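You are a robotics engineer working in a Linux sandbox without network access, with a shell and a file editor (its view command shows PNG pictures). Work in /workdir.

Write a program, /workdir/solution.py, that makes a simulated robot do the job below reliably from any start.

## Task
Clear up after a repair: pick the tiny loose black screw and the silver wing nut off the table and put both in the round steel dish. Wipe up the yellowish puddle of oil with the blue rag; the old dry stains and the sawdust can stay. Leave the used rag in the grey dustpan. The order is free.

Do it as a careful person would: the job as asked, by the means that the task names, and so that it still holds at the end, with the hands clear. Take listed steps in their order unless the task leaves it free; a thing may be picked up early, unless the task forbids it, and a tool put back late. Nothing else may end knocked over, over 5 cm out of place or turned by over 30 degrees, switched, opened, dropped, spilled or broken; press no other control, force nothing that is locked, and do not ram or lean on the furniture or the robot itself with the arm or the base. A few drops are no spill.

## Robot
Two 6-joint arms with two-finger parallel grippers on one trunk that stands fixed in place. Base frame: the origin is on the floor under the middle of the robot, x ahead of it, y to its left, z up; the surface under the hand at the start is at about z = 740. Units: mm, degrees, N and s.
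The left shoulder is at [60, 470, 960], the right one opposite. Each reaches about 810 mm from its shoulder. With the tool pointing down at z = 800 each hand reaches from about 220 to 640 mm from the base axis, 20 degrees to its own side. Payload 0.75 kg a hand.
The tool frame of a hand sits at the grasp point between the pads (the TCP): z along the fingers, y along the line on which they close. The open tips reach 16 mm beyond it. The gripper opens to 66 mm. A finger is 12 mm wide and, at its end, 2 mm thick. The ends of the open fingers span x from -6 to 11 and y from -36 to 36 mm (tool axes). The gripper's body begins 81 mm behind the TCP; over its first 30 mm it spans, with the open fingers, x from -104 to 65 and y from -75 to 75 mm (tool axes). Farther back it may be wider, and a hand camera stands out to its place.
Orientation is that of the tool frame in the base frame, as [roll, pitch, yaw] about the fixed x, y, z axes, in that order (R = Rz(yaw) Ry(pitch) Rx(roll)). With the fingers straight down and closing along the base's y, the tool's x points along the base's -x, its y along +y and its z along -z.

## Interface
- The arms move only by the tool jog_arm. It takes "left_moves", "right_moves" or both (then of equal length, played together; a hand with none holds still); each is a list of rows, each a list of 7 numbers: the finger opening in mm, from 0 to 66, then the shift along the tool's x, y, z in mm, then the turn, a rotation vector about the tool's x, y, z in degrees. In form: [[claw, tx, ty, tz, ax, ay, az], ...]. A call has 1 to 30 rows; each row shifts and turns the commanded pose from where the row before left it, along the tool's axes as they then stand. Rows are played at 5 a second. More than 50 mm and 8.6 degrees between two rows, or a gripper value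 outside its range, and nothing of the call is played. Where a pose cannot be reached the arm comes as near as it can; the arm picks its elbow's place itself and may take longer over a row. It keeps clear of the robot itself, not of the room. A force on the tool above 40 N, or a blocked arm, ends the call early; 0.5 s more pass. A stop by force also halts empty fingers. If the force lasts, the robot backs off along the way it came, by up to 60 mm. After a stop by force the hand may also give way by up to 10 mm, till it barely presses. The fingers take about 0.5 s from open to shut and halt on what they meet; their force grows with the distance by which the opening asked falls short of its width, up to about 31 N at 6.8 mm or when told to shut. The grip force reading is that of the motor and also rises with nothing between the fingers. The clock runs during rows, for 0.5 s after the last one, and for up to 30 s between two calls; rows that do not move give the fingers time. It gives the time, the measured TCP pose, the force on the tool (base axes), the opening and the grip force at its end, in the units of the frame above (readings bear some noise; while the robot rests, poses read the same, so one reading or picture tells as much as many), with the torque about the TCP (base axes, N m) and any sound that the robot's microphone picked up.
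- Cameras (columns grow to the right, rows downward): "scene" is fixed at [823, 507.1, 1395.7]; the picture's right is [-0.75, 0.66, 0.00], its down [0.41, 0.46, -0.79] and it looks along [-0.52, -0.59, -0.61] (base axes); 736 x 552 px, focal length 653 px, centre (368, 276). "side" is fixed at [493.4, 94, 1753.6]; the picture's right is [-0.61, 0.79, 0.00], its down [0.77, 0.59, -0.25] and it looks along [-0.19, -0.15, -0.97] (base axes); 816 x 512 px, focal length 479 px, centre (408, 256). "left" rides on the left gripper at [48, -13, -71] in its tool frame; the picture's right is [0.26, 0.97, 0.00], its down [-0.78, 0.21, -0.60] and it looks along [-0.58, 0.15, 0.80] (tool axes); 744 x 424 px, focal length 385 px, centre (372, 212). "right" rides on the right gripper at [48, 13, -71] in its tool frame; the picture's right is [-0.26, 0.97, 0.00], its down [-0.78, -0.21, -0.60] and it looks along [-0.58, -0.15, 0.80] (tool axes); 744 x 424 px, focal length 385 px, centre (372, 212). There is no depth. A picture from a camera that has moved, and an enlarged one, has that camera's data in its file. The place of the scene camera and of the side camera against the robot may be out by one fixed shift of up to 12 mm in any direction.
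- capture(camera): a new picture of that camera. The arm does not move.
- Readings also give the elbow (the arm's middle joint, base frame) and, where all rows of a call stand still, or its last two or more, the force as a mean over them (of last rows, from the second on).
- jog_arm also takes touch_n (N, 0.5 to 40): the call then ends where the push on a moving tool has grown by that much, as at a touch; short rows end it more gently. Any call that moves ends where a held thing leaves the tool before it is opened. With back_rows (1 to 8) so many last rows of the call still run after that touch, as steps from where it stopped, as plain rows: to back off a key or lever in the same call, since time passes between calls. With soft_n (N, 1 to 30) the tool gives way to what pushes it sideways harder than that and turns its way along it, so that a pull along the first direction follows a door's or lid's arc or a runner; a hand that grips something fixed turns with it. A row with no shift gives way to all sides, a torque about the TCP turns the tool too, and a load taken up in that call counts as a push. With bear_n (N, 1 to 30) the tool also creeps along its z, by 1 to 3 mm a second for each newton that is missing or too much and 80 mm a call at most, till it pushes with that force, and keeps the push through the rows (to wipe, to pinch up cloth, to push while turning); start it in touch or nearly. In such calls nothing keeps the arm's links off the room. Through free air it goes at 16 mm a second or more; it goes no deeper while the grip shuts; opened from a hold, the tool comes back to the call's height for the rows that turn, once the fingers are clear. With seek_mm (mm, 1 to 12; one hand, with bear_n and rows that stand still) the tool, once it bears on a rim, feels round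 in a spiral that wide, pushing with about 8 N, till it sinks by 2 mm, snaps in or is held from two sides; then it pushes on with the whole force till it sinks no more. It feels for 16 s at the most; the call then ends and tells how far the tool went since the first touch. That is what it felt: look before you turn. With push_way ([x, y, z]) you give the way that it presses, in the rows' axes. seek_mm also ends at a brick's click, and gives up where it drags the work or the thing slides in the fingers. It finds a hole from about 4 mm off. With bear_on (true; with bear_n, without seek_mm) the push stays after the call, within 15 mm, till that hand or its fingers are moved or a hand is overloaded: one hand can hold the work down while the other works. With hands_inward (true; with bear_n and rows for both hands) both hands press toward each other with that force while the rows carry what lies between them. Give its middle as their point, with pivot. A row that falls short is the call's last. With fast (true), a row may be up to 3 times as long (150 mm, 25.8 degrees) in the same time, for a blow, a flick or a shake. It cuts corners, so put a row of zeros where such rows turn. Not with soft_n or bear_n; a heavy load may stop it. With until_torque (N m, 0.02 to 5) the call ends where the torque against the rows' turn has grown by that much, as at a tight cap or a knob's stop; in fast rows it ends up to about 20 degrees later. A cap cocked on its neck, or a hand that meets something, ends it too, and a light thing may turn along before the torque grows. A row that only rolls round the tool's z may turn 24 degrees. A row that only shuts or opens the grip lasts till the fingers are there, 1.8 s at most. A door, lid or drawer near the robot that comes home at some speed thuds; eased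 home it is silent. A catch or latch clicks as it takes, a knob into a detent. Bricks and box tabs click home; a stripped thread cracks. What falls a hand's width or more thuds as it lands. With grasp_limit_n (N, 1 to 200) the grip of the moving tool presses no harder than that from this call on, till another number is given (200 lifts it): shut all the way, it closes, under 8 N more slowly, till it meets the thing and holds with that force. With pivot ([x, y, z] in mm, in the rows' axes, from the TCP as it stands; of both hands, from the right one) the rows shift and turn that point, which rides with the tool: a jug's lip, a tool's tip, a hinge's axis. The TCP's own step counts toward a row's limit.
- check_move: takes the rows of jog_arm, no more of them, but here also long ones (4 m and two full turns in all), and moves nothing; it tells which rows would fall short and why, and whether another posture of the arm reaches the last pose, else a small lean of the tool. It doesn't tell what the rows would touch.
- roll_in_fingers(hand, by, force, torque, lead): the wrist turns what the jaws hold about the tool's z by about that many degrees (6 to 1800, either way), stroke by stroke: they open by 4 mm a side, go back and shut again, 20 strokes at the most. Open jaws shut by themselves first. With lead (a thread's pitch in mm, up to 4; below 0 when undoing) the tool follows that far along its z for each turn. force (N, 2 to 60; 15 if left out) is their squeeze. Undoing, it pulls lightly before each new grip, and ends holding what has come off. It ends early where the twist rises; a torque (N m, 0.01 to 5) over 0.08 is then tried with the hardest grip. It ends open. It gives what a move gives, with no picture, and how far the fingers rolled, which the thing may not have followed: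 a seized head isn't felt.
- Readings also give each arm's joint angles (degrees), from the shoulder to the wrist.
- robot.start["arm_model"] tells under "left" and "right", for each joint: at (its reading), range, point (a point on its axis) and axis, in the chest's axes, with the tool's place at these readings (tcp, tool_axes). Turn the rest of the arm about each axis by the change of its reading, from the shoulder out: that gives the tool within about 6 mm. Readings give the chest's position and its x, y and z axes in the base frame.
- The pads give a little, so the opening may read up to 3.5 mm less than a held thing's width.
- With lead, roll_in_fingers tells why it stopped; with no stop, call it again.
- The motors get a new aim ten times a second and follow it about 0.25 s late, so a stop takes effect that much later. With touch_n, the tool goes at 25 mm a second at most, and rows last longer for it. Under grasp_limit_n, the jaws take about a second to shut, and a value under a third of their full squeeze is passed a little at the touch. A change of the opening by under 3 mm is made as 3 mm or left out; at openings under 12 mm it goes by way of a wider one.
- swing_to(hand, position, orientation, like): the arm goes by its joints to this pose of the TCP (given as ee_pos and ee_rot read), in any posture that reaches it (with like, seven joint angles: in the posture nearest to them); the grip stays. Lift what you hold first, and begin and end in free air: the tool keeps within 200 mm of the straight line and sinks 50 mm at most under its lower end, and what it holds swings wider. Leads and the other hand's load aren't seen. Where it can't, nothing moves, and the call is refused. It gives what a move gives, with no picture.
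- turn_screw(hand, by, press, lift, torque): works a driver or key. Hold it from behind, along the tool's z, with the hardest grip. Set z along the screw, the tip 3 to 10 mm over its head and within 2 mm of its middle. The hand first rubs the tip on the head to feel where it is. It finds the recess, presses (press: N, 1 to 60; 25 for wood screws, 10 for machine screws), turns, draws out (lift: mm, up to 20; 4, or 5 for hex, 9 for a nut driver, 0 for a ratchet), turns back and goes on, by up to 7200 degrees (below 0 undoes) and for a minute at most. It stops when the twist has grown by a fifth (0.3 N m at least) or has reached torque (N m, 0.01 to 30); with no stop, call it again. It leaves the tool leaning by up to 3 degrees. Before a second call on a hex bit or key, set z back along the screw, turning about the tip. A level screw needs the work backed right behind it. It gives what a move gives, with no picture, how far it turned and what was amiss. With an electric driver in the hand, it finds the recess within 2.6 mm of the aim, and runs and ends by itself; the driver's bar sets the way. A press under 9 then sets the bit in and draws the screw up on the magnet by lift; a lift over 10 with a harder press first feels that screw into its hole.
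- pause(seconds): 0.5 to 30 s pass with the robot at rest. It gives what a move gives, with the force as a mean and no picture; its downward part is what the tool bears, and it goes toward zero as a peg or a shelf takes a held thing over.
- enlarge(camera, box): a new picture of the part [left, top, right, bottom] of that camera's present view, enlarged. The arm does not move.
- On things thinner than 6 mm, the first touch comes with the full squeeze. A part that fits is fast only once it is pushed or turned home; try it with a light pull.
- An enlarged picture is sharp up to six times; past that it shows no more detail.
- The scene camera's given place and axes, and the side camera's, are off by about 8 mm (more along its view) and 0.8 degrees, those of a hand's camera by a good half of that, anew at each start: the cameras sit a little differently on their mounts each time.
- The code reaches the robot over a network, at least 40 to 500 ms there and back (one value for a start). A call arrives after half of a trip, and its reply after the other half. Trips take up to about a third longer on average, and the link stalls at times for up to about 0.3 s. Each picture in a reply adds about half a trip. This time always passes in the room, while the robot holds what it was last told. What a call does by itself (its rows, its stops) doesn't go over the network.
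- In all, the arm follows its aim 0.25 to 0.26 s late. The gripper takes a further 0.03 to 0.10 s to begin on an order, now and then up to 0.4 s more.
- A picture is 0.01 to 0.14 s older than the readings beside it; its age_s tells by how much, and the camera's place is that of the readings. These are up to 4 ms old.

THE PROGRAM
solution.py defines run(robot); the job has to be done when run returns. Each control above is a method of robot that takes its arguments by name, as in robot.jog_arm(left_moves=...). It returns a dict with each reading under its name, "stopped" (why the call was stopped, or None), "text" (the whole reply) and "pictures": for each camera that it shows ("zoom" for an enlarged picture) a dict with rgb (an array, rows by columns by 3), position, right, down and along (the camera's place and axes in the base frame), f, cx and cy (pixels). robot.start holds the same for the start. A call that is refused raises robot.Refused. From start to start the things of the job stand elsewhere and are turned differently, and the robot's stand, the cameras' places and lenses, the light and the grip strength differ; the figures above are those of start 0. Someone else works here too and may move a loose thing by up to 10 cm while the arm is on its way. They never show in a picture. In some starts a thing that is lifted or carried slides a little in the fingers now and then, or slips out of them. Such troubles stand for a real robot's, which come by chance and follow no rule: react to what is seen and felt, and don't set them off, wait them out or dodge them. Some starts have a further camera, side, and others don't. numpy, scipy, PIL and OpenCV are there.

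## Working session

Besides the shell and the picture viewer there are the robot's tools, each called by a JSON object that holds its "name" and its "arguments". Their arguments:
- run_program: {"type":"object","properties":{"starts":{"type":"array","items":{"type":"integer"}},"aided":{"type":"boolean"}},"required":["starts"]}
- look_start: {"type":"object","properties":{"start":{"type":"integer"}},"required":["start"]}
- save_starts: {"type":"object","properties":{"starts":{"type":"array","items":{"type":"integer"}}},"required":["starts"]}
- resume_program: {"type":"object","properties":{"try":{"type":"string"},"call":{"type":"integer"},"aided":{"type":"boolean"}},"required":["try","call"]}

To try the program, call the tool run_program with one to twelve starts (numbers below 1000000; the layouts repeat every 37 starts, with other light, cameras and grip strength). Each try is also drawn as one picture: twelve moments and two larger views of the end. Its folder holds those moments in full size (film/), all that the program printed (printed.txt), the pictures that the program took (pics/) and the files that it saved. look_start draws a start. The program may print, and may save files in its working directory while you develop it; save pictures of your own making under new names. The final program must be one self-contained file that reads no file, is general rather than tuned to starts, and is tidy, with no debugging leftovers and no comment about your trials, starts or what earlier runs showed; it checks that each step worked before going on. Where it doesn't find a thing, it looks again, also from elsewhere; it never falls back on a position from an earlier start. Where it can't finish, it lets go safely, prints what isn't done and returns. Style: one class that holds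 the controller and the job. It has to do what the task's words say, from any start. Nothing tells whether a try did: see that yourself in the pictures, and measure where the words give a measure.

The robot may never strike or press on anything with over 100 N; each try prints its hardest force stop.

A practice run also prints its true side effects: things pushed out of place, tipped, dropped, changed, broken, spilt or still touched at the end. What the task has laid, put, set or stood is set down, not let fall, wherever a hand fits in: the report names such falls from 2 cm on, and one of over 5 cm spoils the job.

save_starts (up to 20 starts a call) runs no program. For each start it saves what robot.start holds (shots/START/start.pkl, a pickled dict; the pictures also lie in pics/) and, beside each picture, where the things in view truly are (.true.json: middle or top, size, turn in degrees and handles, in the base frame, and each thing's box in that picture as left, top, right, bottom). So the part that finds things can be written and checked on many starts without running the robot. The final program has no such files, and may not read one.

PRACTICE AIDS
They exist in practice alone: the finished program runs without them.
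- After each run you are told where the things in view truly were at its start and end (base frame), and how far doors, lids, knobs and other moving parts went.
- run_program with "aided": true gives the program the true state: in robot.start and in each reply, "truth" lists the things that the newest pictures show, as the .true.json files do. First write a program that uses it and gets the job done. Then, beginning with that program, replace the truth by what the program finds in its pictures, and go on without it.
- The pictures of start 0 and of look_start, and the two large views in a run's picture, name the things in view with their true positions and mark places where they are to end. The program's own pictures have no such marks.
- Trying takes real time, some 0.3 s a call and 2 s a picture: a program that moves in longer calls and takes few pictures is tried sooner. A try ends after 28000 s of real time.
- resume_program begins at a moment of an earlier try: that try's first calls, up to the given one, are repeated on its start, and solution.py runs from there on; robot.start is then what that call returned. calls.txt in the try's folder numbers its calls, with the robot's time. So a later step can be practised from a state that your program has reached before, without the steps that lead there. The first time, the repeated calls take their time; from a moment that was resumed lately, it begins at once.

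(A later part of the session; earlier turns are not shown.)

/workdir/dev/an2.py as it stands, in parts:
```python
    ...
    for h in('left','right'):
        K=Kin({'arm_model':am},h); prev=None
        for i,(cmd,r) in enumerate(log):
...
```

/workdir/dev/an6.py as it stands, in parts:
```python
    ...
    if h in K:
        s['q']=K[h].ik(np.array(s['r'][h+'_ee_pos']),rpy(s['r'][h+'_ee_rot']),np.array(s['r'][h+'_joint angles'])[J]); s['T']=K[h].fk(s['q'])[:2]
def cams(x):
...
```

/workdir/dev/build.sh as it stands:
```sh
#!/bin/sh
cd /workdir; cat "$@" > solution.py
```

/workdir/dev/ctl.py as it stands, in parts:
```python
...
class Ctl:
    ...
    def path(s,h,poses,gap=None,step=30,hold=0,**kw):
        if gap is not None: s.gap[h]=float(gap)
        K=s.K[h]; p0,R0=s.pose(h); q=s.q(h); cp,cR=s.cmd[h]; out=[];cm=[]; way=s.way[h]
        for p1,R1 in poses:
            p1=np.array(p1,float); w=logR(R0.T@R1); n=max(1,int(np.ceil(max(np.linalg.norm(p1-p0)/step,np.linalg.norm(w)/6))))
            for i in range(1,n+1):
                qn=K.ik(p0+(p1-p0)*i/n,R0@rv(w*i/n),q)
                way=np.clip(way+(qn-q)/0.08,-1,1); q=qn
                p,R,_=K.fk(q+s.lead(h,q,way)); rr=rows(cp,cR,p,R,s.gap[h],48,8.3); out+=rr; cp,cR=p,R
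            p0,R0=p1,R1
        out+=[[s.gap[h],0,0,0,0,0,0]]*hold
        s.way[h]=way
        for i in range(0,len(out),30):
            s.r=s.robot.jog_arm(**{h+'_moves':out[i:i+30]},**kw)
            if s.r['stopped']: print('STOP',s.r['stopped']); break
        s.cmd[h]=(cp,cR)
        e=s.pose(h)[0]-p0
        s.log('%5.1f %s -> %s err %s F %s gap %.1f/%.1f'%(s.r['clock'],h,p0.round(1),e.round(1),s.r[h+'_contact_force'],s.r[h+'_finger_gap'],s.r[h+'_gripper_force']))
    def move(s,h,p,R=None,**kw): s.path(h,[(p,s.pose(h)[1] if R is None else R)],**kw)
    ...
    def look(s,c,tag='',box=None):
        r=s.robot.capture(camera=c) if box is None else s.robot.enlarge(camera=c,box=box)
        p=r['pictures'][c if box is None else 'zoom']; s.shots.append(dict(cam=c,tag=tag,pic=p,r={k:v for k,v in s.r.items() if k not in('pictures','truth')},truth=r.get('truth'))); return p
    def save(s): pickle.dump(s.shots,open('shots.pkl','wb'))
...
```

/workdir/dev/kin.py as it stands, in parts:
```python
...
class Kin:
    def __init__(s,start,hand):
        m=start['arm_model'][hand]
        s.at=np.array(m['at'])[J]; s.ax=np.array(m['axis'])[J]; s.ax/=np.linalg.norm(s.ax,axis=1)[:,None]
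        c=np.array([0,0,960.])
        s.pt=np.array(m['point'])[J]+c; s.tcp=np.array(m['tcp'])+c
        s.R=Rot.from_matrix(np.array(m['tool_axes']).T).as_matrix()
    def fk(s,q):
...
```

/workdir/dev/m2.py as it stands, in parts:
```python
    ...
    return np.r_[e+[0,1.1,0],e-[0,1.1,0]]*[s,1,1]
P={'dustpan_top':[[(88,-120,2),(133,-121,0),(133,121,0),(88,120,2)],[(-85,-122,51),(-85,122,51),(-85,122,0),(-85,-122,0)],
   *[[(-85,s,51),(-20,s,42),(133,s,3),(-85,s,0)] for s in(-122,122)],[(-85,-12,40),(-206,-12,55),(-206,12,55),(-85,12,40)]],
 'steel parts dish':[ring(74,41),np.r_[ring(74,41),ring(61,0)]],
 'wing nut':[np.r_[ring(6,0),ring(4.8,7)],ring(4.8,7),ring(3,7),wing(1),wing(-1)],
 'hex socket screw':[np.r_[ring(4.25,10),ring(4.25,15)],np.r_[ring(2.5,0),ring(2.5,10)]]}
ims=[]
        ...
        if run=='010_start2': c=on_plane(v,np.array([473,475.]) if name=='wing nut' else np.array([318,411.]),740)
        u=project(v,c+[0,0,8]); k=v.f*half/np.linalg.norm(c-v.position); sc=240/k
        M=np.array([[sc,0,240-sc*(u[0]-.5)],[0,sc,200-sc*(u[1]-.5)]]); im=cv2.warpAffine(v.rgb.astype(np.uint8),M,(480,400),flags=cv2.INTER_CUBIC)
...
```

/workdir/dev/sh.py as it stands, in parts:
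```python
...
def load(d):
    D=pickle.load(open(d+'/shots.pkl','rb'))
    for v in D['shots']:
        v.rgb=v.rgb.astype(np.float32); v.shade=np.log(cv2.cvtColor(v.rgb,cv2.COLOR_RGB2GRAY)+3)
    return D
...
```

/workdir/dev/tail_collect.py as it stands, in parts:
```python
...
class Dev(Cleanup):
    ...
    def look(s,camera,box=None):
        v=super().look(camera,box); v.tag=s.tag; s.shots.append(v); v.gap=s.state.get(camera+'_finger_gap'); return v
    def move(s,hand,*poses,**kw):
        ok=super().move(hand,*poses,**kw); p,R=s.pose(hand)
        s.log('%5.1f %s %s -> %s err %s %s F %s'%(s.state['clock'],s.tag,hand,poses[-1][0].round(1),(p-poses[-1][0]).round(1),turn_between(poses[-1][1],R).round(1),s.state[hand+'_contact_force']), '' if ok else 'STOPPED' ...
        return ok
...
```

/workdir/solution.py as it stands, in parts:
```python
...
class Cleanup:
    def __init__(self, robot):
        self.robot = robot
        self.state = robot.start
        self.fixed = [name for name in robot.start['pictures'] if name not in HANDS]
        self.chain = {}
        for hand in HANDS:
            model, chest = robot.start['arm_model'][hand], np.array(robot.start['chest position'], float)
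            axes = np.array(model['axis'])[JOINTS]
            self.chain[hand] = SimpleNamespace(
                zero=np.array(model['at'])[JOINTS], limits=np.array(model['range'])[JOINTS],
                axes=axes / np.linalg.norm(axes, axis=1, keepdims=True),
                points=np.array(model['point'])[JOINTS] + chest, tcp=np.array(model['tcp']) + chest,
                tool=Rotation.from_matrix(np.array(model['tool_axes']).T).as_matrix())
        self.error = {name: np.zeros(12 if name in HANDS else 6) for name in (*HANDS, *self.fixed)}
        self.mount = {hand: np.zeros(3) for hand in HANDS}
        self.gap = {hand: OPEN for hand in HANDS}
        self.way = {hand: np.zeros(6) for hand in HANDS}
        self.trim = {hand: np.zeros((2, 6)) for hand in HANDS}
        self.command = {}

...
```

View /workdir/view/a.png

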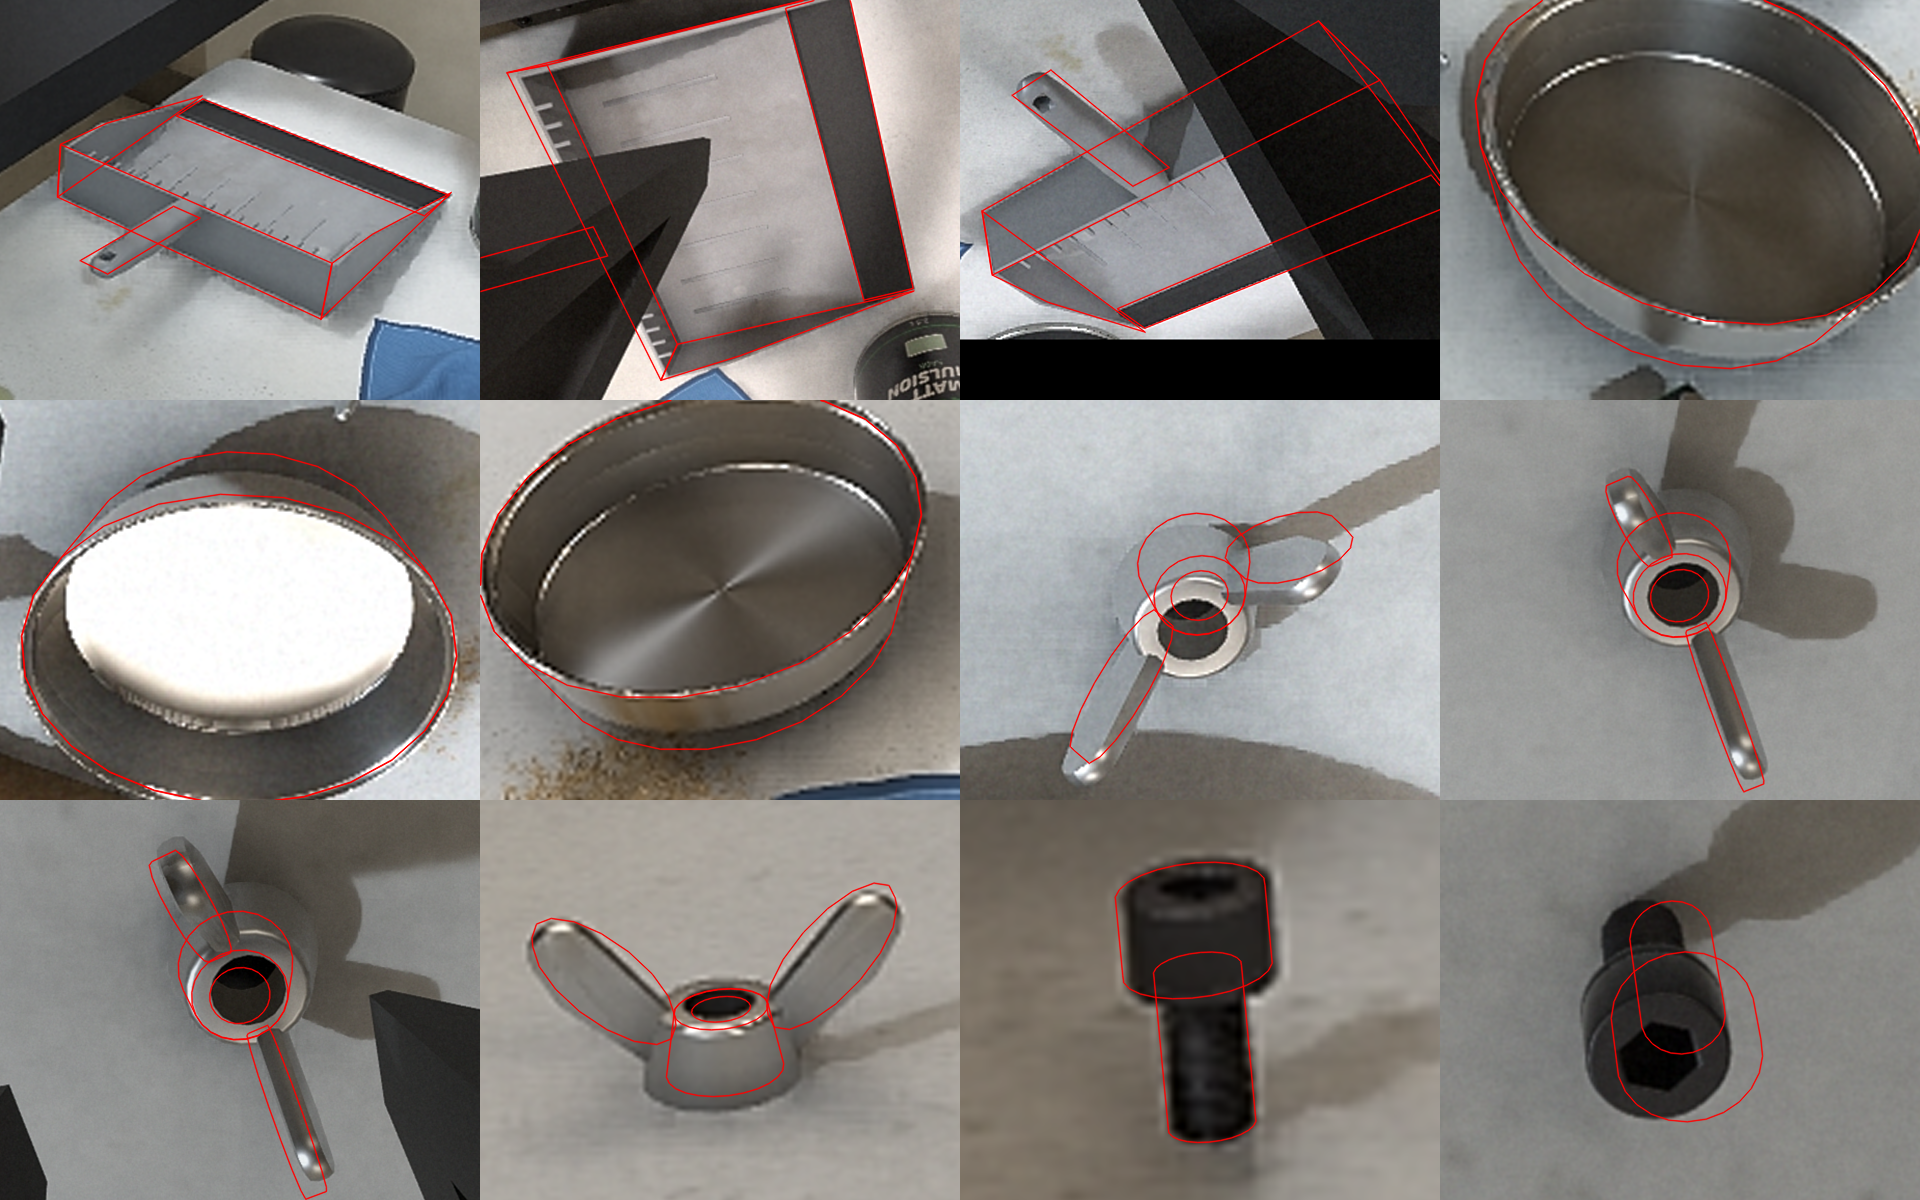

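```bash
cd /workdir; cat > dev/core.py <<'E'
"""Clear up after a repair: screw and wing nut into the dish, oil wiped up, rag into the dustpan."""
from types import SimpleNamespace

import cv2
import numpy as np
from scipy import ndimage
from scipy.optimize import least_squares
from scipy.spatial.transform import Rotation

HANDS = ('left', 'right')
PARTS = ('wing nut', 'screw')
JOINTS = [0, 1, 3, 4, 5, 6]
UP = np.array([0.0, 0.0, 1.0])

# Robot, in mm and degrees.
TIP = 16.0
WRIST = 200.0
REACH = 594.0
OPEN = 66.0
PLANK_FRONT, PLANK_TOP = 176.0, 838.0
# Hand stations: distance from the shoulder, bearing toward the middle, height, outward lean.
PARK = (250, 0, 1080, 0)
SURVEY = ((230, 30, 1060, -12), (400, 58, 950, -5), (500, 42, 950, 8))
SEARCH = ((260, 5, 1000, -10), (270, 50, 1000, -20), (430, 20, 980, -5), (490, 62, 950, -15))

# Bench, in mm.
TABLE = 740.0
BENCH = (170.0, -480.0, 790.0, 560.0)
DISH_FLOOR, DISH_RIM = TABLE + 7, TABLE + 42
CRUISE = TABLE + 215
RAG_CRUISE = TABLE + 260


# Geometry

def turn(vector):
    return cv2.Rodrigues(np.radians(np.asarray(vector, float)))[0]


def turn_between(a, b):
    return Rotation.from_matrix(a.T @ b).as_rotvec(degrees=True)


def apart(a, b):
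    return np.linalg.norm((a - b)[..., :2], axis=-1)


def at_height(point, z):
    return np.array([point[0], point[1], z], float)


def square(centre, half):
    return centre[0] - half, centre[1] - half, centre[0] + half, centre[1] + half


def lattice(centre, span, count):
    axes = [c + np.linspace(-span, span, count) for c in centre]
    return np.stack(np.meshgrid(*axes, indexing='ij'), -1).reshape(-1, len(axes))


def plane_grid(box, step, z):
    x, y = np.meshgrid(np.arange(box[0], box[2], step), np.arange(box[1], box[3], step), indexing='ij')
    return np.dstack([x, y, np.full(x.shape, float(z))])


def ring(radius, z):
    angles = np.radians(np.arange(0, 360, 15))
    return np.c_[radius * np.cos(angles), radius * np.sin(angles), np.full(len(angles), z)]


def finger_points(gap, lengths):
    """Corners of both fingers at these distances behind their tips (tool frame)."""
    return np.array([[x * (5 + 0.21 * back), side * (gap / 2 + thick * (1.5 + 0.41 * back)), TIP - back]
                     for back in lengths for side in (-1, 1) for x in (-1, 1) for thick in (0, 1)])


def hand_points(hand, gap):
    """Points on the fingers, their rail, the camera and the housing (tool frame)."""
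    side = 1 if hand == 'right' else -1
    return np.vstack([finger_points(gap, range(0, 80, 11)),
                      [[x, y, -81] for x in (-25, 0, 25) for y in np.linspace(-75, 75, 11)],
                      [[x, side * y, z] for x, z in ((40, -76), (57, -64), (66, -82)) for y in (1, 14, 27)],
                      [[x, y, -81] for x in (-45, -65, -85, -104) for y in (-24, 0, 24)]])


def finger_edges(gap):
    """Points on the outline of the fingers as a hand camera sees it, each with a step to the outside."""
    inner = gap / 2 + 0.3
    edges = (([5.05, inner + 1.46, TIP], [9.7, inner + 10.5, -6], [0.7, 0.7, 0]),
             ([5.05, inner, TIP], [-5.05, inner, TIP], [0, -1, 0]),
             ([-5.05, inner, TIP], [-7.5, inner, -6], [-0.7, -0.7, 0]))
    points = np.vstack([np.linspace(a, b, 10)[1:-1] for a, b, _ in edges])
    outward = np.repeat([out for _, _, out in edges], 8, axis=0)
    return np.vstack([points, points * [1, -1, 1]]), np.vstack([outward, outward * [1, -1, 1]])


# Shapes of the rigid things: convex pieces for each way of lying. Fingers close along a part's y.

def lying(pieces, tip_over, middle):
    rotation = turn(tip_over)
    pieces = [(piece - middle * UP) @ rotation.T for piece in pieces]
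    return [piece - min(p[:, 2].min() for p in pieces) * UP for piece in pieces]


def make_shapes():
    screw = [np.r_[ring(4.25, 10), ring(4.25, 15)], np.r_[ring(2.5, 0), ring(2.5, 10)]]
    blade = (ring(1, 0)[:, [0, 2, 1]] * [10, 0, 3.4]) @ turn([0, -45, 0]).T + [11.3, 0, 11]
    wing = np.r_[blade + [0, 1.1, 0], blade - [0, 1.1, 0]]
    nut = [np.r_[ring(7.8, 0), ring(6, 7.5)], ring(6, 7.5), ring(3.7, 7.5), wing, wing * [-1, 1, 1]]
    dish = [ring(74, 41), np.r_[ring(74, 41), ring(62, 7)]]
    dustpan = [np.array(piece, float) for piece in (
        [(88, -120, 2), (133, -121, 0), (133, 121, 0), (88, 120, 2)],
        [(-85, -122, 51), (-85, 122, 51), (-85, 122, 0), (-85, -122, 0)],
        [(-85, -122, 51), (-10, -122, 42), (133, -122, 3), (-85, -122, 0)],
        [(-85, 122, 51), (-10, 122, 42), (133, 122, 3), (-85, 122, 0)],
        [(-85, -12, 38), (-206, -12, 52), (-206, 12, 52), (-85, 12, 38)])]
    return {
        'screw': SimpleNamespace(size=16, step=1.2, dark=True, yaw_step=20, sure=0.5, rests=[
            (screw, 0), (lying(screw, [180, 0, 0], 11), 0), (lying(screw, [0, 80, 0], 11), 360)]),
        'wing nut': SimpleNamespace(size=28, step=1.2, dark=False, yaw_step=12, sure=0.25, rests=[
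            (nut, 180), (lying(nut, [108, 0, 0], 4), 360)]),
        'dish': SimpleNamespace(size=110, step=3.5, dark=False, yaw_step=360, sure=0.25, rests=[(dish, 0)]),
        'dustpan': SimpleNamespace(size=240, step=8.0, dark=False, yaw_step=6, sure=0.25, rests=[(dustpan, 360)]),
    }


SHAPES = make_shapes()


# Pictures

def project(view, points):
    d = (points - view.position) @ view.axes.T
    return np.where(d[..., 2:] > 10, view.f * d[..., :2] / np.maximum(d[..., 2:], 10) + view.centre, -1e4)


def on_plane(view, pixels, z):
    d = view.axes[2] + (pixels - view.centre) / view.f @ view.axes[:2]
    return view.position + d * (z - view.position[2]) / d[..., 2:]


def sample(image, pixels, outside=0.0):
    return cv2.remap(image, (pixels - 0.5).astype(np.float32), None, cv2.INTER_LINEAR, borderValue=(outside,) * 4)


def blur(image, sigma):
    return cv2.GaussianBlur(image, (0, 0), sigma)


def grain(view, grid):
    """The fine speckle of the bare table seen from above, and where it is bare."""
    shade = sample(view.shade, project(view, grid))
    smooth = blur(shade, 1.0)
    fine = smooth - blur(shade, 3.5)
    busy = (blur(np.abs(fine), 2) > 0.022) | (smooth < np.log(60))
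    bare = cv2.dilate(busy.astype(np.uint8), np.ones((5, 5))) == 0
    return np.clip(fine, -0.03, 0.03) * bare, bare


def match_grain(first, second, reach, half=20):
    """Pairs of grid cells that show the same patch of table, or None."""
    (a, bare_a), (b, bare_b) = first, second
    b = cv2.copyMakeBorder(b, reach, reach, reach, reach, cv2.BORDER_CONSTANT)
    pairs = []
    for i in range(half, a.shape[0] - half, half):
        for j in range(half, a.shape[1] - half, half):
            patch = np.s_[i - half:i + half, j - half:j + half]
            if bare_a[patch].mean() < 0.6 or bare_b[patch].mean() < 0.3:
                continue
            window = b[i - half:i + half + 2 * reach, j - half:j + half + 2 * reach]
            fit = cv2.matchTemplate(window, a[patch], cv2.TM_CCORR)
            u, v = np.unravel_index(fit.argmax(), fit.shape)
            if 0 < min(u, v) and max(u, v) < 2 * reach:
                du, dv = (0.5 * (low - high) / (low - 2 * top + high - 1e-12)
                          for low, top, high in (fit[u - 1:u + 2, v], fit[u, v - 1:v + 2]))
                pairs.append([i, j, i + u + du - reach, j + v + dv - reach])
    if len(pairs) < 8:
        return None
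    pairs = np.array(pairs, float) - 0.5
    warp, good = cv2.estimateAffine2D(pairs[:, :2].copy(), pairs[:, 2:].copy(), ransacReprojThreshold=2.0)
    if warp is None or good.sum() < 8 or np.abs(warp[:, :2] - np.eye(2)).max() > 0.2:
        return None
    return pairs[good.ravel() > 0].reshape(-1, 2, 2)


def edge_field(view, grid, dark):
    """Edges seen from above, as vectors no longer than 1. Unless only dark things count, angles are doubled."""
    dx, dy = np.gradient(blur(sample(view.shade, project(view, grid), np.nan), 1.2))
    slope = np.nan_to_num(dx + 1j * dy)
    strength = np.abs(slope) + 1e-9
    field = strength / (strength + (0.15 if dark else 0.02)) * (slope / strength) ** (1 if dark else 2)
    return np.dstack([field.real, field.imag]).astype(np.float32)


def outline(pieces, eye, count=72):
    """Points along the pieces' outlines cast from the eye on z = 0, their outward normals and magnifications."""
    starts, ends = [], []
    for piece in pieces:
        scale = eye[2] / (eye[2] - piece[:, 2:])
        cast = np.c_[eye[:2] + (piece[:, :2] - eye[:2]) * scale, scale]
        hull = cv2.convexHull(cast[:, :2].astype(np.float32), returnPoints=False).ravel()
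        starts.append(cast[hull])
        ends.append(cast[np.append(hull[1:], hull[0])])
    starts = np.vstack(starts)
    sides = np.vstack(ends) - starts
    lengths = np.hypot(sides[:, 0], sides[:, 1]) + 1e-9
    run = np.cumsum(lengths)
    along = (np.arange(count) + 0.5) * run[-1] / count
    i = np.searchsorted(run, along)
    points = starts[i] + sides[i] * (1 - (run[i] - along) / lengths[i])[:, None]
    return points[:, :2], (sides[i, 1] - 1j * sides[i, 0]) / lengths[i], points[:, 2]


def best_fit(shape, views, centre, span, step, lies):
    """The place around centre, and the lie (pieces, yaw), at which the shape's outline meets most edges."""
    cell = step * 0.75
    grid = plane_grid(square(centre, span * 1.2 + shape.size), cell, centre[2])
    shifts = lattice((0, 0), span, 2 * int(round(span / step)) + 1).astype(np.float32)
    scores, seen = np.zeros((len(lies), len(shifts))), 0
    for view in views:
        field = edge_field(view, grid, shape.dark)
        if not field.any():
            continue
        seen += 1
        for row, (pieces, yaw) in zip(scores, lies):
            spin = turn([0, 0, yaw])
            points, normals, scale = outline([piece @ spin.T for piece in pieces], view.position - centre)
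            normals = normals ** (1 if shape.dark else 2)
            cells = (((points + centre[:2] - grid[0, 0, :2]) / cell + 0.5).astype(np.float32)[:, ::-1]
                     + shifts[:, None, ::-1] * (scale[:, None] / cell).astype(np.float32))
            weights = np.c_[normals.real, normals.imag].ravel().astype(np.float32) / len(points)
            row += sample(field, cells).reshape(len(shifts), -1) @ weights
    i, j = np.unravel_index(scores.argmax(), scores.shape)
    return SimpleNamespace(position=centre + np.append(shifts[j], 0), pieces=lies[i][0], yaw=lies[i][1],
                           score=scores[i, j] / np.sqrt(max(seen, 1)))


def fit_shape(name, views, seeds, span):
    """The best match of a rigid thing within span of any seed, with the direction of its long axis if it has one."""
    shape = SHAPES[name]
    lies = [(pieces, yaw) for pieces, turns in shape.rests for yaw in range(0, max(turns, 1), shape.yaw_step)]
    fits = sorted((best_fit(shape, views, seed, span, shape.step, lies) for seed in seeds), key=lambda f: -f.score)
    fit = max((best_fit(shape, views, rough.position, 1.5 * shape.step, shape.step / 2,
                        [(rough.pieces, rough.yaw + shape.yaw_step * k / 4) for k in range(-3, 4)])
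               for rough in fits[:3]), key=lambda f: f.score)
    elongated = next(turns for pieces, turns in shape.rests if pieces is fit.pieces)
    fit.axis = turn([0, 0, fit.yaw])[:, 0] if elongated else None
    return fit


def specks(views, box, floor, dark, allowed, count=10):
    """The places that look most like a small thing, that is, where edges run in all directions."""
    grid = plane_grid(box, 1.5, floor + 6)
    total = np.zeros(grid.shape[:2])
    for view in views:
        field = edge_field(view, grid, dark)
        if dark:
            smooth = blur(field, 2)
            total += np.clip(np.gradient(smooth[..., 0], axis=0) + np.gradient(smooth[..., 1], axis=1), 0, 1) ** 2
        else:
            total += (blur(np.linalg.norm(field, axis=2), 4) - np.linalg.norm(blur(field, 4), axis=2)) ** 2
    peaks = (total == ndimage.maximum_filter(total, 13)) & allowed(grid)
    return [at_height(point, floor) for point in grid[peaks][np.argsort(-total[peaks])[:count]]]


def colour_maps(views, grid):
    """How blue and how oil-yellow each grid cell is, averaged over the views that show it, and whether any does."""
    blue, oil, lit, clear = np.zeros((4, *grid.shape[:2]))
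    for view in views:
        rgb = sample(blur(view.rgb, 1.0), project(view, grid))
        red, green, cold = np.moveaxis(np.log(rgb + 3) - view.white, 2, 0)
        bluish = cold - red > 0.35
        shown = (green > -1.1) | (bluish & (green > -2.2))
        table = cv2.erode((shown & ~bluish).astype(np.uint8), np.ones((3, 3))) > 0
        lit += shown
        clear += table
        blue += shown & bluish & (cold > green + 0.15)
        oil += table * (red - green > -0.15) * np.clip(green - cold - 1.5 * np.maximum(red - green, 0), 0, 0.4)
    return blue / np.maximum(lit, 1), oil / np.maximum(clear, 1), clear > 0


def largest(mask):
    labels, count = ndimage.label(ndimage.binary_opening(mask))
    return labels == 1 + np.bincount(labels.ravel())[1:].argmax() if count else labels > 0


def strokes(points, spacing=13.0):
    """A zigzag that sweeps the patch covered by these points."""
    middle = points.mean(0)
    axes = np.linalg.svd((points - middle)[:, :2], full_matrices=False)[2]
    along, across = ((points - middle)[:, :2] @ axes.T).T
    lanes = int(np.ptp(across) / spacing) + 1
    path = []
    for lane, offset in enumerate(across.min() + (np.arange(lanes) + 0.5) * np.ptp(across) / lanes):
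        near = along[np.abs(across - offset) <= np.abs(across - offset).min() + spacing / 2]
        ends = [near.min() - 4, near.max() + 4][::1 if lane % 2 else -1]
        path += [middle + np.append(axes.T @ [end, offset], 0) for end in ends]
    return np.array(path)


class Cleanup:
    """Drives both arms and all cameras, and does the job with them."""

    def __init__(self, robot):
        self.robot = robot
        self.state = robot.start
        self.fixed = [name for name in robot.start['pictures'] if name not in HANDS]
        self.chain = {}
        for hand in HANDS:
            model, chest = robot.start['arm_model'][hand], np.array(robot.start['chest position'], float)
            axes, points = np.array(model['axis'])[JOINTS], np.array(model['point'])[JOINTS] + chest
            self.chain[hand] = SimpleNamespace(
                zero=np.array(model['at'])[JOINTS], limits=np.array(model['range'])[JOINTS],
                axes=axes / np.linalg.norm(axes, axis=1, keepdims=True), points=points, shoulder=points[1],
                tcp=np.array(model['tcp']) + chest,
                tool=Rotation.from_matrix(np.array(model['tool_axes']).T).as_matrix())
        # A hand's errors: joint offsets, shift of the arm, turn of its camera. A fixed camera's: turn, shift.
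        self.error = {name: np.zeros(12 if name in HANDS else 6) for name in (*HANDS, *self.fixed)}
        self.mount = {hand: np.zeros(3) for hand in HANDS}
        self.white = {name: np.full(3, np.log(170)) for name in self.error}
        self.gap = {hand: OPEN for hand in HANDS}
        self.way = {hand: np.zeros(6) for hand in HANDS}
        self.trim = {hand: np.zeros((2, 6)) for hand in HANDS}
        self.command = {}
        self.busy = None
        self.things = {}
        self.misses = dict.fromkeys((*PARTS, 'rag'), 0)
        self.puddle = None
        self.oil = None

    # Kinematics

    def forward(self, hand, joints):
        chain = self.chain[hand]
        rotation, shift, axes, points = np.eye(3), np.zeros(3), [], []
        for axis, point, angle in zip(chain.axes, chain.points, joints - chain.zero):
            axes.append(rotation @ axis)
            points.append(rotation @ point + shift)
            step = turn(axis * angle)
            shift = shift + rotation @ (point - step @ point)
            rotation = rotation @ step
        position = rotation @ chain.tcp + shift
        jacobian = np.hstack([np.radians(np.cross(axes, position - np.array(points))), axes]).T
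        return position, rotation @ chain.tool, jacobian

    def inverse(self, hand, position, rotation, joints):
        for _ in range(40):
            p, r, jacobian = self.forward(hand, joints)
            miss = np.r_[position - p, r @ turn_between(r, rotation)]
            if np.abs(miss).max() < 0.002:
                break
            step = np.linalg.solve(jacobian.T @ jacobian + 1e-4 * np.eye(6), jacobian.T @ miss)
            joints = joints + step / max(1, np.abs(step).max() / 15)
        return joints

    def joints(self, hand):
        rotation = Rotation.from_euler('xyz', self.state[hand + '_ee_rot'], degrees=True).as_matrix()
        return self.inverse(hand, np.array(self.state[hand + '_ee_pos'], float), rotation,
                            np.array(self.state[hand + '_joint angles'], float)[JOINTS])

    def pose(self, hand, joints=None):
        """Where the tool really is at these joint readings."""
        error = self.error[hand]
        position, rotation, _ = self.forward(hand, (self.joints(hand) if joints is None else joints) + error[:6])
        return position + error[6:9], rotation

    def joints_for(self, hand, position, rotation, joints):
        """The joint readings that put the tool there, or as far out toward there as the arm reaches."""
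        error = self.error[hand]
        position = position - error[6:9]
        wrist = position - WRIST * rotation[:, 2] - self.chain[hand].shoulder
        excess = 1 - np.sqrt(REACH ** 2 - wrist[2] ** 2) / np.linalg.norm(wrist[:2])
        position = position - max(excess, 0) * at_height(wrist, 0)
        return self.inverse(hand, position, rotation, joints + error[:6]) - error[:6]

    @staticmethod
    def facing(direction, lean):
        """Fingers down and leaning toward a direction, with the camera looking that way too."""
        bearing = np.degrees(np.arctan2(direction[1], direction[0]))
        return turn([0, 0, bearing]) @ turn([0, -lean, 0]) @ np.diag([-1.0, 1.0, -1.0])

    def station(self, hand, radius, bearing, height, lean):
        direction = turn([0, 0, bearing if hand == 'right' else -bearing])[:, 0]
        return at_height(self.chain[hand].shoulder + radius * direction, height), self.facing(direction, lean)

    # Planning

    def clearance(self, points, besides=None):
        """Distance of points from the robot's plank and from the rigid things on the table."""
        z = points[..., 2]
        gaps = [np.maximum(points[..., 0] - PLANK_FRONT, np.maximum(z - PLANK_TOP, TABLE + 22 - z))]
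        for name, thing in self.things.items():
            if name == 'dish':
                wall = np.interp(z, [DISH_FLOOR, DISH_RIM], [60, 72])
                gaps.append(np.maximum(np.abs(apart(points, thing.position) - wall) - 4, z - DISH_RIM))
            elif name == 'dustpan':
                x, y, h = np.moveaxis((points - thing.position) @ turn([0, 0, thing.yaw]), -1, 0)
                gaps += [np.max([np.abs(x + 82) - 9, np.abs(y) - 125, h - 53], 0),
                         np.max([np.abs(x - 24) - 110, np.abs(np.abs(y) - 122) - 5, h - np.minimum(53, 45 - 0.3 * x)], 0),
                         np.max([np.abs(x + 147) - 63, np.abs(y) - 14, h - 64], 0)]
            elif name in PARTS and name != besides:
                gaps.append(np.maximum(apart(points, thing.position) - SHAPES[name].size / 2, z - thing.position[2] - 20))
        return np.min(gaps, 0)

    def plan(self, hand, spots, gap, name=None, axis=None):
        """The easiest clear attitude that puts the fingertips on all these spots, closing across axis, or None."""
        spots, chain = np.atleast_2d(spots), self.chain[hand]
        outward = at_height(spots.mean(0) - chain.shoulder, 0)
        outward /= np.linalg.norm(outward)
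        leans = [(0, 0)] + [(lean, side) for lean in range(3, 40, 3) for side in range(0, 360, 30)]
        lean, side, roll = np.array([(*leaning, roll) for leaning in leans for roll in range(-100, 101, 10)], float).T
        hinges = np.c_[np.sin(np.radians(side)), np.cos(np.radians(side)), 0 * side] * lean[:, None]
        rotations = (self.facing(outward, 0) @ Rotation.from_rotvec(-hinges, degrees=True).as_matrix()
                     @ Rotation.from_rotvec(roll[:, None] * UP, degrees=True).as_matrix())
        rise = -(rotations[:, 2] @ finger_points(min(gap, 16), [0]).T).min(1)
        offsets = rise[:, None] * UP - TIP * rotations[:, :, 2] * [1, 1, 0] * 0.7
        cost = lean / 12 + np.abs(roll) / 120 + 5 * np.abs(rotations[:, 2, 1])
        if axis is not None:
            cost += 10 * (rotations[:, :, 1] @ axis) ** 2
        wrists = spots[:, None] + offsets - WRIST * rotations[:, :, 2] - self.error[hand][6:9]
        order = np.flatnonzero(np.linalg.norm(wrists - chain.shoulder, axis=2).max(0) < REACH)
        body = offsets[order, None] + hand_points(hand, gap) @ rotations[order].transpose(0, 2, 1)
        room = np.min([self.clearance(spot + body, name).min(1) for spot in spots], 0)
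        cost = np.where(room > 1, cost[order] + np.maximum(14 - room, 0) ** 2 / 25, np.inf)
        for i in np.argsort(cost)[:20]:
            rotation, offset = rotations[order[i]], offsets[order[i]]
            guess = np.array([np.degrees(np.arctan2(outward[1], outward[0])), 20, 90, 0, 70, roll[order[i]]])
            joints = self.joints_for(hand, spots.mean(0) + offset, rotation, guess)
            if np.isfinite(cost[i]) and np.all((joints > chain.limits[:, 0] + 4) & (joints < chain.limits[:, 1] - 4)):
                return SimpleNamespace(hand=hand, rotation=rotation, offset=offset, cost=cost[i],
                                       position=spots[0] + offset)
        return None

    @staticmethod
    def cheapest(plans):
        return min((plan for plan in plans if plan), key=lambda plan: plan.cost, default=None)

    def plan_in_dish(self, hand, name):
        centre = at_height(self.things['dish'].position, DISH_FLOOR + 2)
        toward = self.facing(self.chain[hand].shoulder - centre, 0)
        spots = [centre - radius * (turn([0, 0, angle]) @ toward[:, 0])
                 for radius, angle in ((22, 90), (22, -90), (30, 45), (30, -45), (34, 0), (25, 180))]
        return self.cheapest(self.plan(hand, spot, 26, name) for spot in spots)

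    def plan_handover(self, hand, name, gap):
        """A free place on the table where this hand can leave a thing for the other one."""
        spots = plane_grid((260, -160, 540, 161), 20, TABLE + 1).reshape(-1, 3)
        room = np.min([self.clearance(spots + height * UP, name) for height in (-100, 0, 30)], 0)
        free = np.minimum(self.footing(spots, name), spots[:, 0] - PLANK_FRONT - 30)
        if name in PARTS and self.oil is not None and len(self.oil):
            free = np.minimum(free, apart(spots[:, None], self.oil).min(1) + 15)
        stretch = np.max([apart(spots, self.chain[h].shoulder) for h in HANDS], 0)
        for spot in spots[np.argsort(stretch - 4 * np.minimum(free, 90 if name == 'rag' else 60))[:12]]:
            plans = {h: self.plan(h, spot, gap, name) for h in HANDS}
            if all(plans.values()):
                return plans[hand]
        return None

    def footing(self, points, besides=None):
        """Distance along the table from the dish, the dustpan and the parts; below zero inside them."""
        gaps = [np.full(points.shape[:-1], np.inf)]
        for name, thing in self.things.items():
            if name == 'dish':
                gaps.append(apart(points, thing.position) - 75)
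            elif name == 'dustpan':
                x, y, _ = np.moveaxis((points - thing.position) @ turn([0, 0, thing.yaw]), -1, 0)
                gaps += [np.maximum(np.abs(x - 24) - 110, np.abs(y) - 123), np.maximum(np.abs(x + 147) - 63, np.abs(y) - 13)]
            elif name in PARTS and name != besides:
                gaps.append(apart(points, thing.position) - SHAPES[name].size / 2)
        return np.min(gaps, 0)

    def support(self, point):
        """Height of what lies under a point."""
        if 'dish' in self.things and apart(point, self.things['dish'].position) < 66:
            return DISH_FLOOR
        return TABLE + (4 if self.in_dustpan(point) else 0)

    def in_dustpan(self, points):
        if 'dustpan' not in self.things:
            return False
        pan = self.things['dustpan']
        x, y, _ = np.moveaxis((points - pan.position) @ turn([0, 0, pan.yaw]), -1, 0)
        return (np.abs(x - 24) < 110) & (np.abs(y) < 123)

    # Motion

    def aim(self, hand, joints):
        """The pose to command for these joint readings: it leads them by their sag and friction."""
        position, rotation, _ = self.forward(hand, joints)
        lever = apart(position - WRIST * rotation[:, 2], self.chain[hand].shoulder) / 1000
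        lead = self.trim[hand] + [[-0.17, -0.11 - 5.11 * lever, -0.68, -0.17, -0.29, -0.18],
                                  [0.17, 0.57 - 1.67 * lever, 0.06, 0.17, 0.2, 0.18]]
        return self.forward(hand, joints + lead.mean(0) + self.way[hand] * (lead[1] - lead[0]) / 2)[:2]

    def synchronise(self, hand):
        """Rows are steps from the commanded pose, so make that pose a known one."""
        self.way[hand] = np.zeros(6)
        position, rotation = self.command[hand] = self.aim(hand, self.joints(hand))
        self.state = self.robot.swing_to(
            hand=hand, position=position.tolist(), like=list(self.state[hand + '_joint angles']),
            orientation=Rotation.from_matrix(rotation).as_euler('xyz', degrees=True).tolist())

    def move(self, hand, *poses, step=35.0, free=True):
        """Go through these poses in straight lines. Tells whether the hand got there."""
        joints = self.joints(hand)
        origin, facing = self.pose(hand, joints)
        rows = []
        for position, rotation in poses:
            swivel = turn_between(facing, rotation)
            count = int(max(np.linalg.norm(position - origin) / step, np.linalg.norm(swivel) / 6.5)) + 1
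            for share in np.arange(1, count + 1) / count:
                new = self.joints_for(hand, origin + (position - origin) * share, facing @ turn(swivel * share), joints)
                self.way[hand] = np.clip(self.way[hand] + (new - joints) / 0.08, -1, 1)
                joints = new
                (p0, r0), (p1, r1) = self.command[hand], self.aim(hand, joints)
                spin = turn_between(r0, r1)
                parts = int(max(np.linalg.norm(p1 - p0) / 48, np.linalg.norm(spin) / 8.3)) + 1
                rows += [[self.gap[hand], *((p1 - p0) @ r0 @ turn(spin * i / parts) / parts), *(spin / parts)]
                         for i in range(parts)]
                self.command[hand] = p1, r1
            origin, facing = position, rotation
        for first in range(0, len(rows), 30):
            self.state = self.robot.jog_arm(**{hand + '_moves': np.array(rows[first:first + 30]).tolist()})
            if self.state['stopped']:
                break
        miss = np.linalg.norm(self.pose(hand)[0] - self.pose(hand, joints)[0])
        if self.state['stopped'] or miss > (12 if free else 25):
            self.synchronise(hand)
            return False
        if free:
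            lag = np.clip(joints - self.joints(hand), -0.5, 0.5)
            self.trim[hand] += 0.7 * lag * [self.way[hand] == -1, self.way[hand] == 1]
        return True

    def travel(self, hand, position, rotation, lowest, step=35.0):
        """Go up, across at the lowest clear height from lowest on, and down."""
        origin, facing = self.pose(hand)
        swivel, body = turn_between(facing, rotation), hand_points(hand, self.gap[hand])
        swept = np.array([at_height(origin + (position - origin) * share, 0) + body @ (facing @ turn(swivel * share)).T
                          for share in np.linspace(0, 1, 30)])
        height = lowest
        while height < CRUISE and self.clearance(swept + height * UP).min() < 10:
            height += 4
        return self.move(hand, (at_height(origin, max(height, origin[2])), facing),
                         (at_height(position, max(height, position[2])), rotation), (position, rotation), step=step)

    def grip(self, hand, gap):
        self.gap[hand] = float(gap)
        self.state = self.robot.jog_arm(**{hand + '_moves': [[float(gap), 0, 0, 0, 0, 0, 0]] * 2})

    def holds(self, hand):
        return self.gap[hand] == 0 and self.state[hand + '_finger_gap'] > 0.5

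    def park(self, hand):
        """Take an empty hand up and out of the way."""
        for _ in range(3):
            position, rotation = self.pose(hand)
            if position[2] < CRUISE - 60:
                self.move(hand, (position + 45 * UP, rotation), step=12)
            self.gap[hand] = OPEN
            if self.travel(hand, *self.station(hand, *PARK), CRUISE):
                break
        self.busy = None

    # Cameras

    def look(self, camera, box=None):
        if box is None:
            picture = self.robot.capture(camera=camera)['pictures'][camera]
        else:
            picture = self.robot.enlarge(camera=camera, box=[float(v) for v in box])['pictures']['zoom']
        rgb = np.asarray(picture['rgb'], np.float32)
        view = SimpleNamespace(
            camera=camera, rgb=rgb, shade=np.log(cv2.cvtColor(rgb, cv2.COLOR_RGB2GRAY) + 3), white=self.white[camera],
            f=picture['f'], centre=np.array([picture['cx'], picture['cy']], float),
            given=(np.array(picture['position'], float), np.array([picture[k] for k in ('right', 'down', 'along')], float)))
        if camera in HANDS:
            view.joints = self.joints(camera)
            view.read = self.forward(camera, view.joints)[:2]
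        return self.correct(view)

    def correct(self, view):
        """Give a view the camera's real place and axes."""
        (position, axes), error = view.given, self.error[view.camera]
        if view.camera in HANDS:
            (p0, r0), (p1, r1) = view.read, self.pose(view.camera, view.joints)
            r2 = r1 @ turn(error[9:])
            view.position = p1 + TIP * r1[:, 2] + r2 @ ((position - p0) @ r0 + self.mount[view.camera] - TIP * UP)
            view.axes = axes @ r0 @ r2.T
        else:
            view.position, view.axes = position + error[3:], axes @ turn(error[:3]).T
        return view

    def observe(self, point, radius):
        """Fresh views of the surroundings of a point, from the fixed cameras and from the idle hands."""
        views = []
        for camera in self.fixed:
            whole = self.overview[camera]
            size = np.array(whole.shade.shape[::-1], float)
            corners = project(whole, point + ring(radius, 0))
            low, high = np.clip([corners.min(0) - 15, corners.max(0) + 15], 0, size)
            if np.all(high - low > 20):
                views.append(self.look(camera, [*low, *high]))
        for hand in HANDS:
            if hand != self.busy:
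                position = self.station(hand, *PARK)[0]
                slant = np.degrees(np.arctan2(apart(point, position) + 40, position[2] + 70 - point[2]))
                self.move(hand, (position, self.facing(point - position, slant - 24)))
                views.append(self.look(hand))
        return views

    def tour(self, stations):
        """Views from the fixed cameras and from both hands at these stations."""
        views = [self.look(camera) for camera in self.fixed]
        for hand in HANDS:
            for station in stations:
                self.move(hand, self.station(hand, *station))
                views.append(self.look(hand))
            self.park(hand)
        return views

    def calibrate_mount(self, hand, views):
        """Find how the hand's camera sits against the fingers, from their outline."""
        view, shade = views[-1], np.max([v.shade for v in views], axis=0)
        points, outward = finger_edges(self.state[hand + '_finger_gap'])
        position, rotation = self.pose(hand, view.joints)
        shift = np.zeros(3)
        for span in (12, 5, 2, 0.8, 0.3):
            shifts, image = lattice(shift, span, 13), np.exp(blur(shade, 0.7 + span / 3))
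            inside, outside = (
                sample(image, project(view, position + (points + aside * outward - shifts[:, None]) @ rotation.T))
                for aside in (-0.25 - span / 6, 0.25 + span / 6))
            shift = shifts[(outside - inside).sum(1).argmax()]
        self.mount[hand] = shift

    def calibrate(self, views):
        """Find the errors of arms and cameras by making all views agree on the table's speckle."""
        for hand in HANDS:
            self.calibrate_mount(hand, [view for view in views if view.camera == hand])
        step = 1.25
        grid = plane_grid(BENCH, step, TABLE)
        spread = np.concatenate([[3, 1, 1, 5, 1.5, 4, 2, 2, 3, 0.4, 0.4, 0.4] if name in HANDS else [0.6] * 3 + [9] * 3
                                 for name in self.error])
        cuts = np.cumsum([len(error) for error in self.error.values()])[:-1]

        def misfit(errors):
            self.error = dict(zip(self.error, np.split(errors, cuts)))
            terms = [errors / spread]
            for view in views:
                self.correct(view)
                if view.camera in HANDS:
                    terms.append((self.pose(view.camera, view.joints)[0] - view.read[0]) / 10)
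            for a, b, in_a, in_b in links:
                terms.append((project(b, on_plane(a, in_a, TABLE)) - in_b).ravel() / 2)
                terms.append((project(a, on_plane(b, in_b, TABLE)) - in_a).ravel() / 2)
            return np.concatenate(terms)

        for reach in (44, 36, 8):
            grains = [grain(self.correct(view), grid) for view in views]
            links = []
            for i, a in enumerate(views):
                for j, b in enumerate(views[:i]):
                    pairs = match_grain(grains[i], grains[j], reach)
                    if pairs is not None:
                        spots = grid[0, 0] + np.insert(pairs * step, 2, 0, axis=2)
                        links.append((a, b, project(a, spots[:, 0]), project(b, spots[:, 1])))
            start = np.concatenate(list(self.error.values()))
            misfit(least_squares(misfit, start, loss='soft_l1', x_scale=spread, max_nfev=15).x)
        for camera, white in self.white.items():
            table = np.vstack([sample(view.rgb, project(view, grid))[bare]
                               for view, (_, bare) in zip(views, grains) if view.camera == camera])
            if len(table):
                white[:] = np.log(np.median(table, axis=0) + 3)
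        self.overview = {view.camera: view for view in views}
        self.links = links

    # Finding things

    def detect(self, name, views, box):
        """Look for a thing in this part of the bench and remember it. Returns it, or None."""
        if name == 'rag':
            thing = self.detect_rag(views, box)
        else:
            if name in PARTS:
                seeds, span = [at_height(seed, self.support(seed)) for seed in specks(
                    views, box, TABLE, SHAPES[name].dark, lambda grid: self.could_lie_at(name, grid))], 12
            else:
                counts = np.ceil(np.subtract(box[2:], box[:2]) / 200).astype(int)
                span = np.max(np.subtract(box[2:], box[:2]) / counts) / 2
                seeds = plane_grid(box, 2 * span, TABLE).reshape(-1, 3) + [span, span, 0]
            thing = fit_shape(name, views, seeds, span) if len(seeds) else None
            if thing and thing.score < SHAPES[name].sure:
                thing = None
        if thing:
            self.things[name] = thing
        return thing

    def could_lie_at(self, name, points):
        near = np.min([apart(points, self.chain[hand].shoulder) for hand in HANDS], 0) < 730
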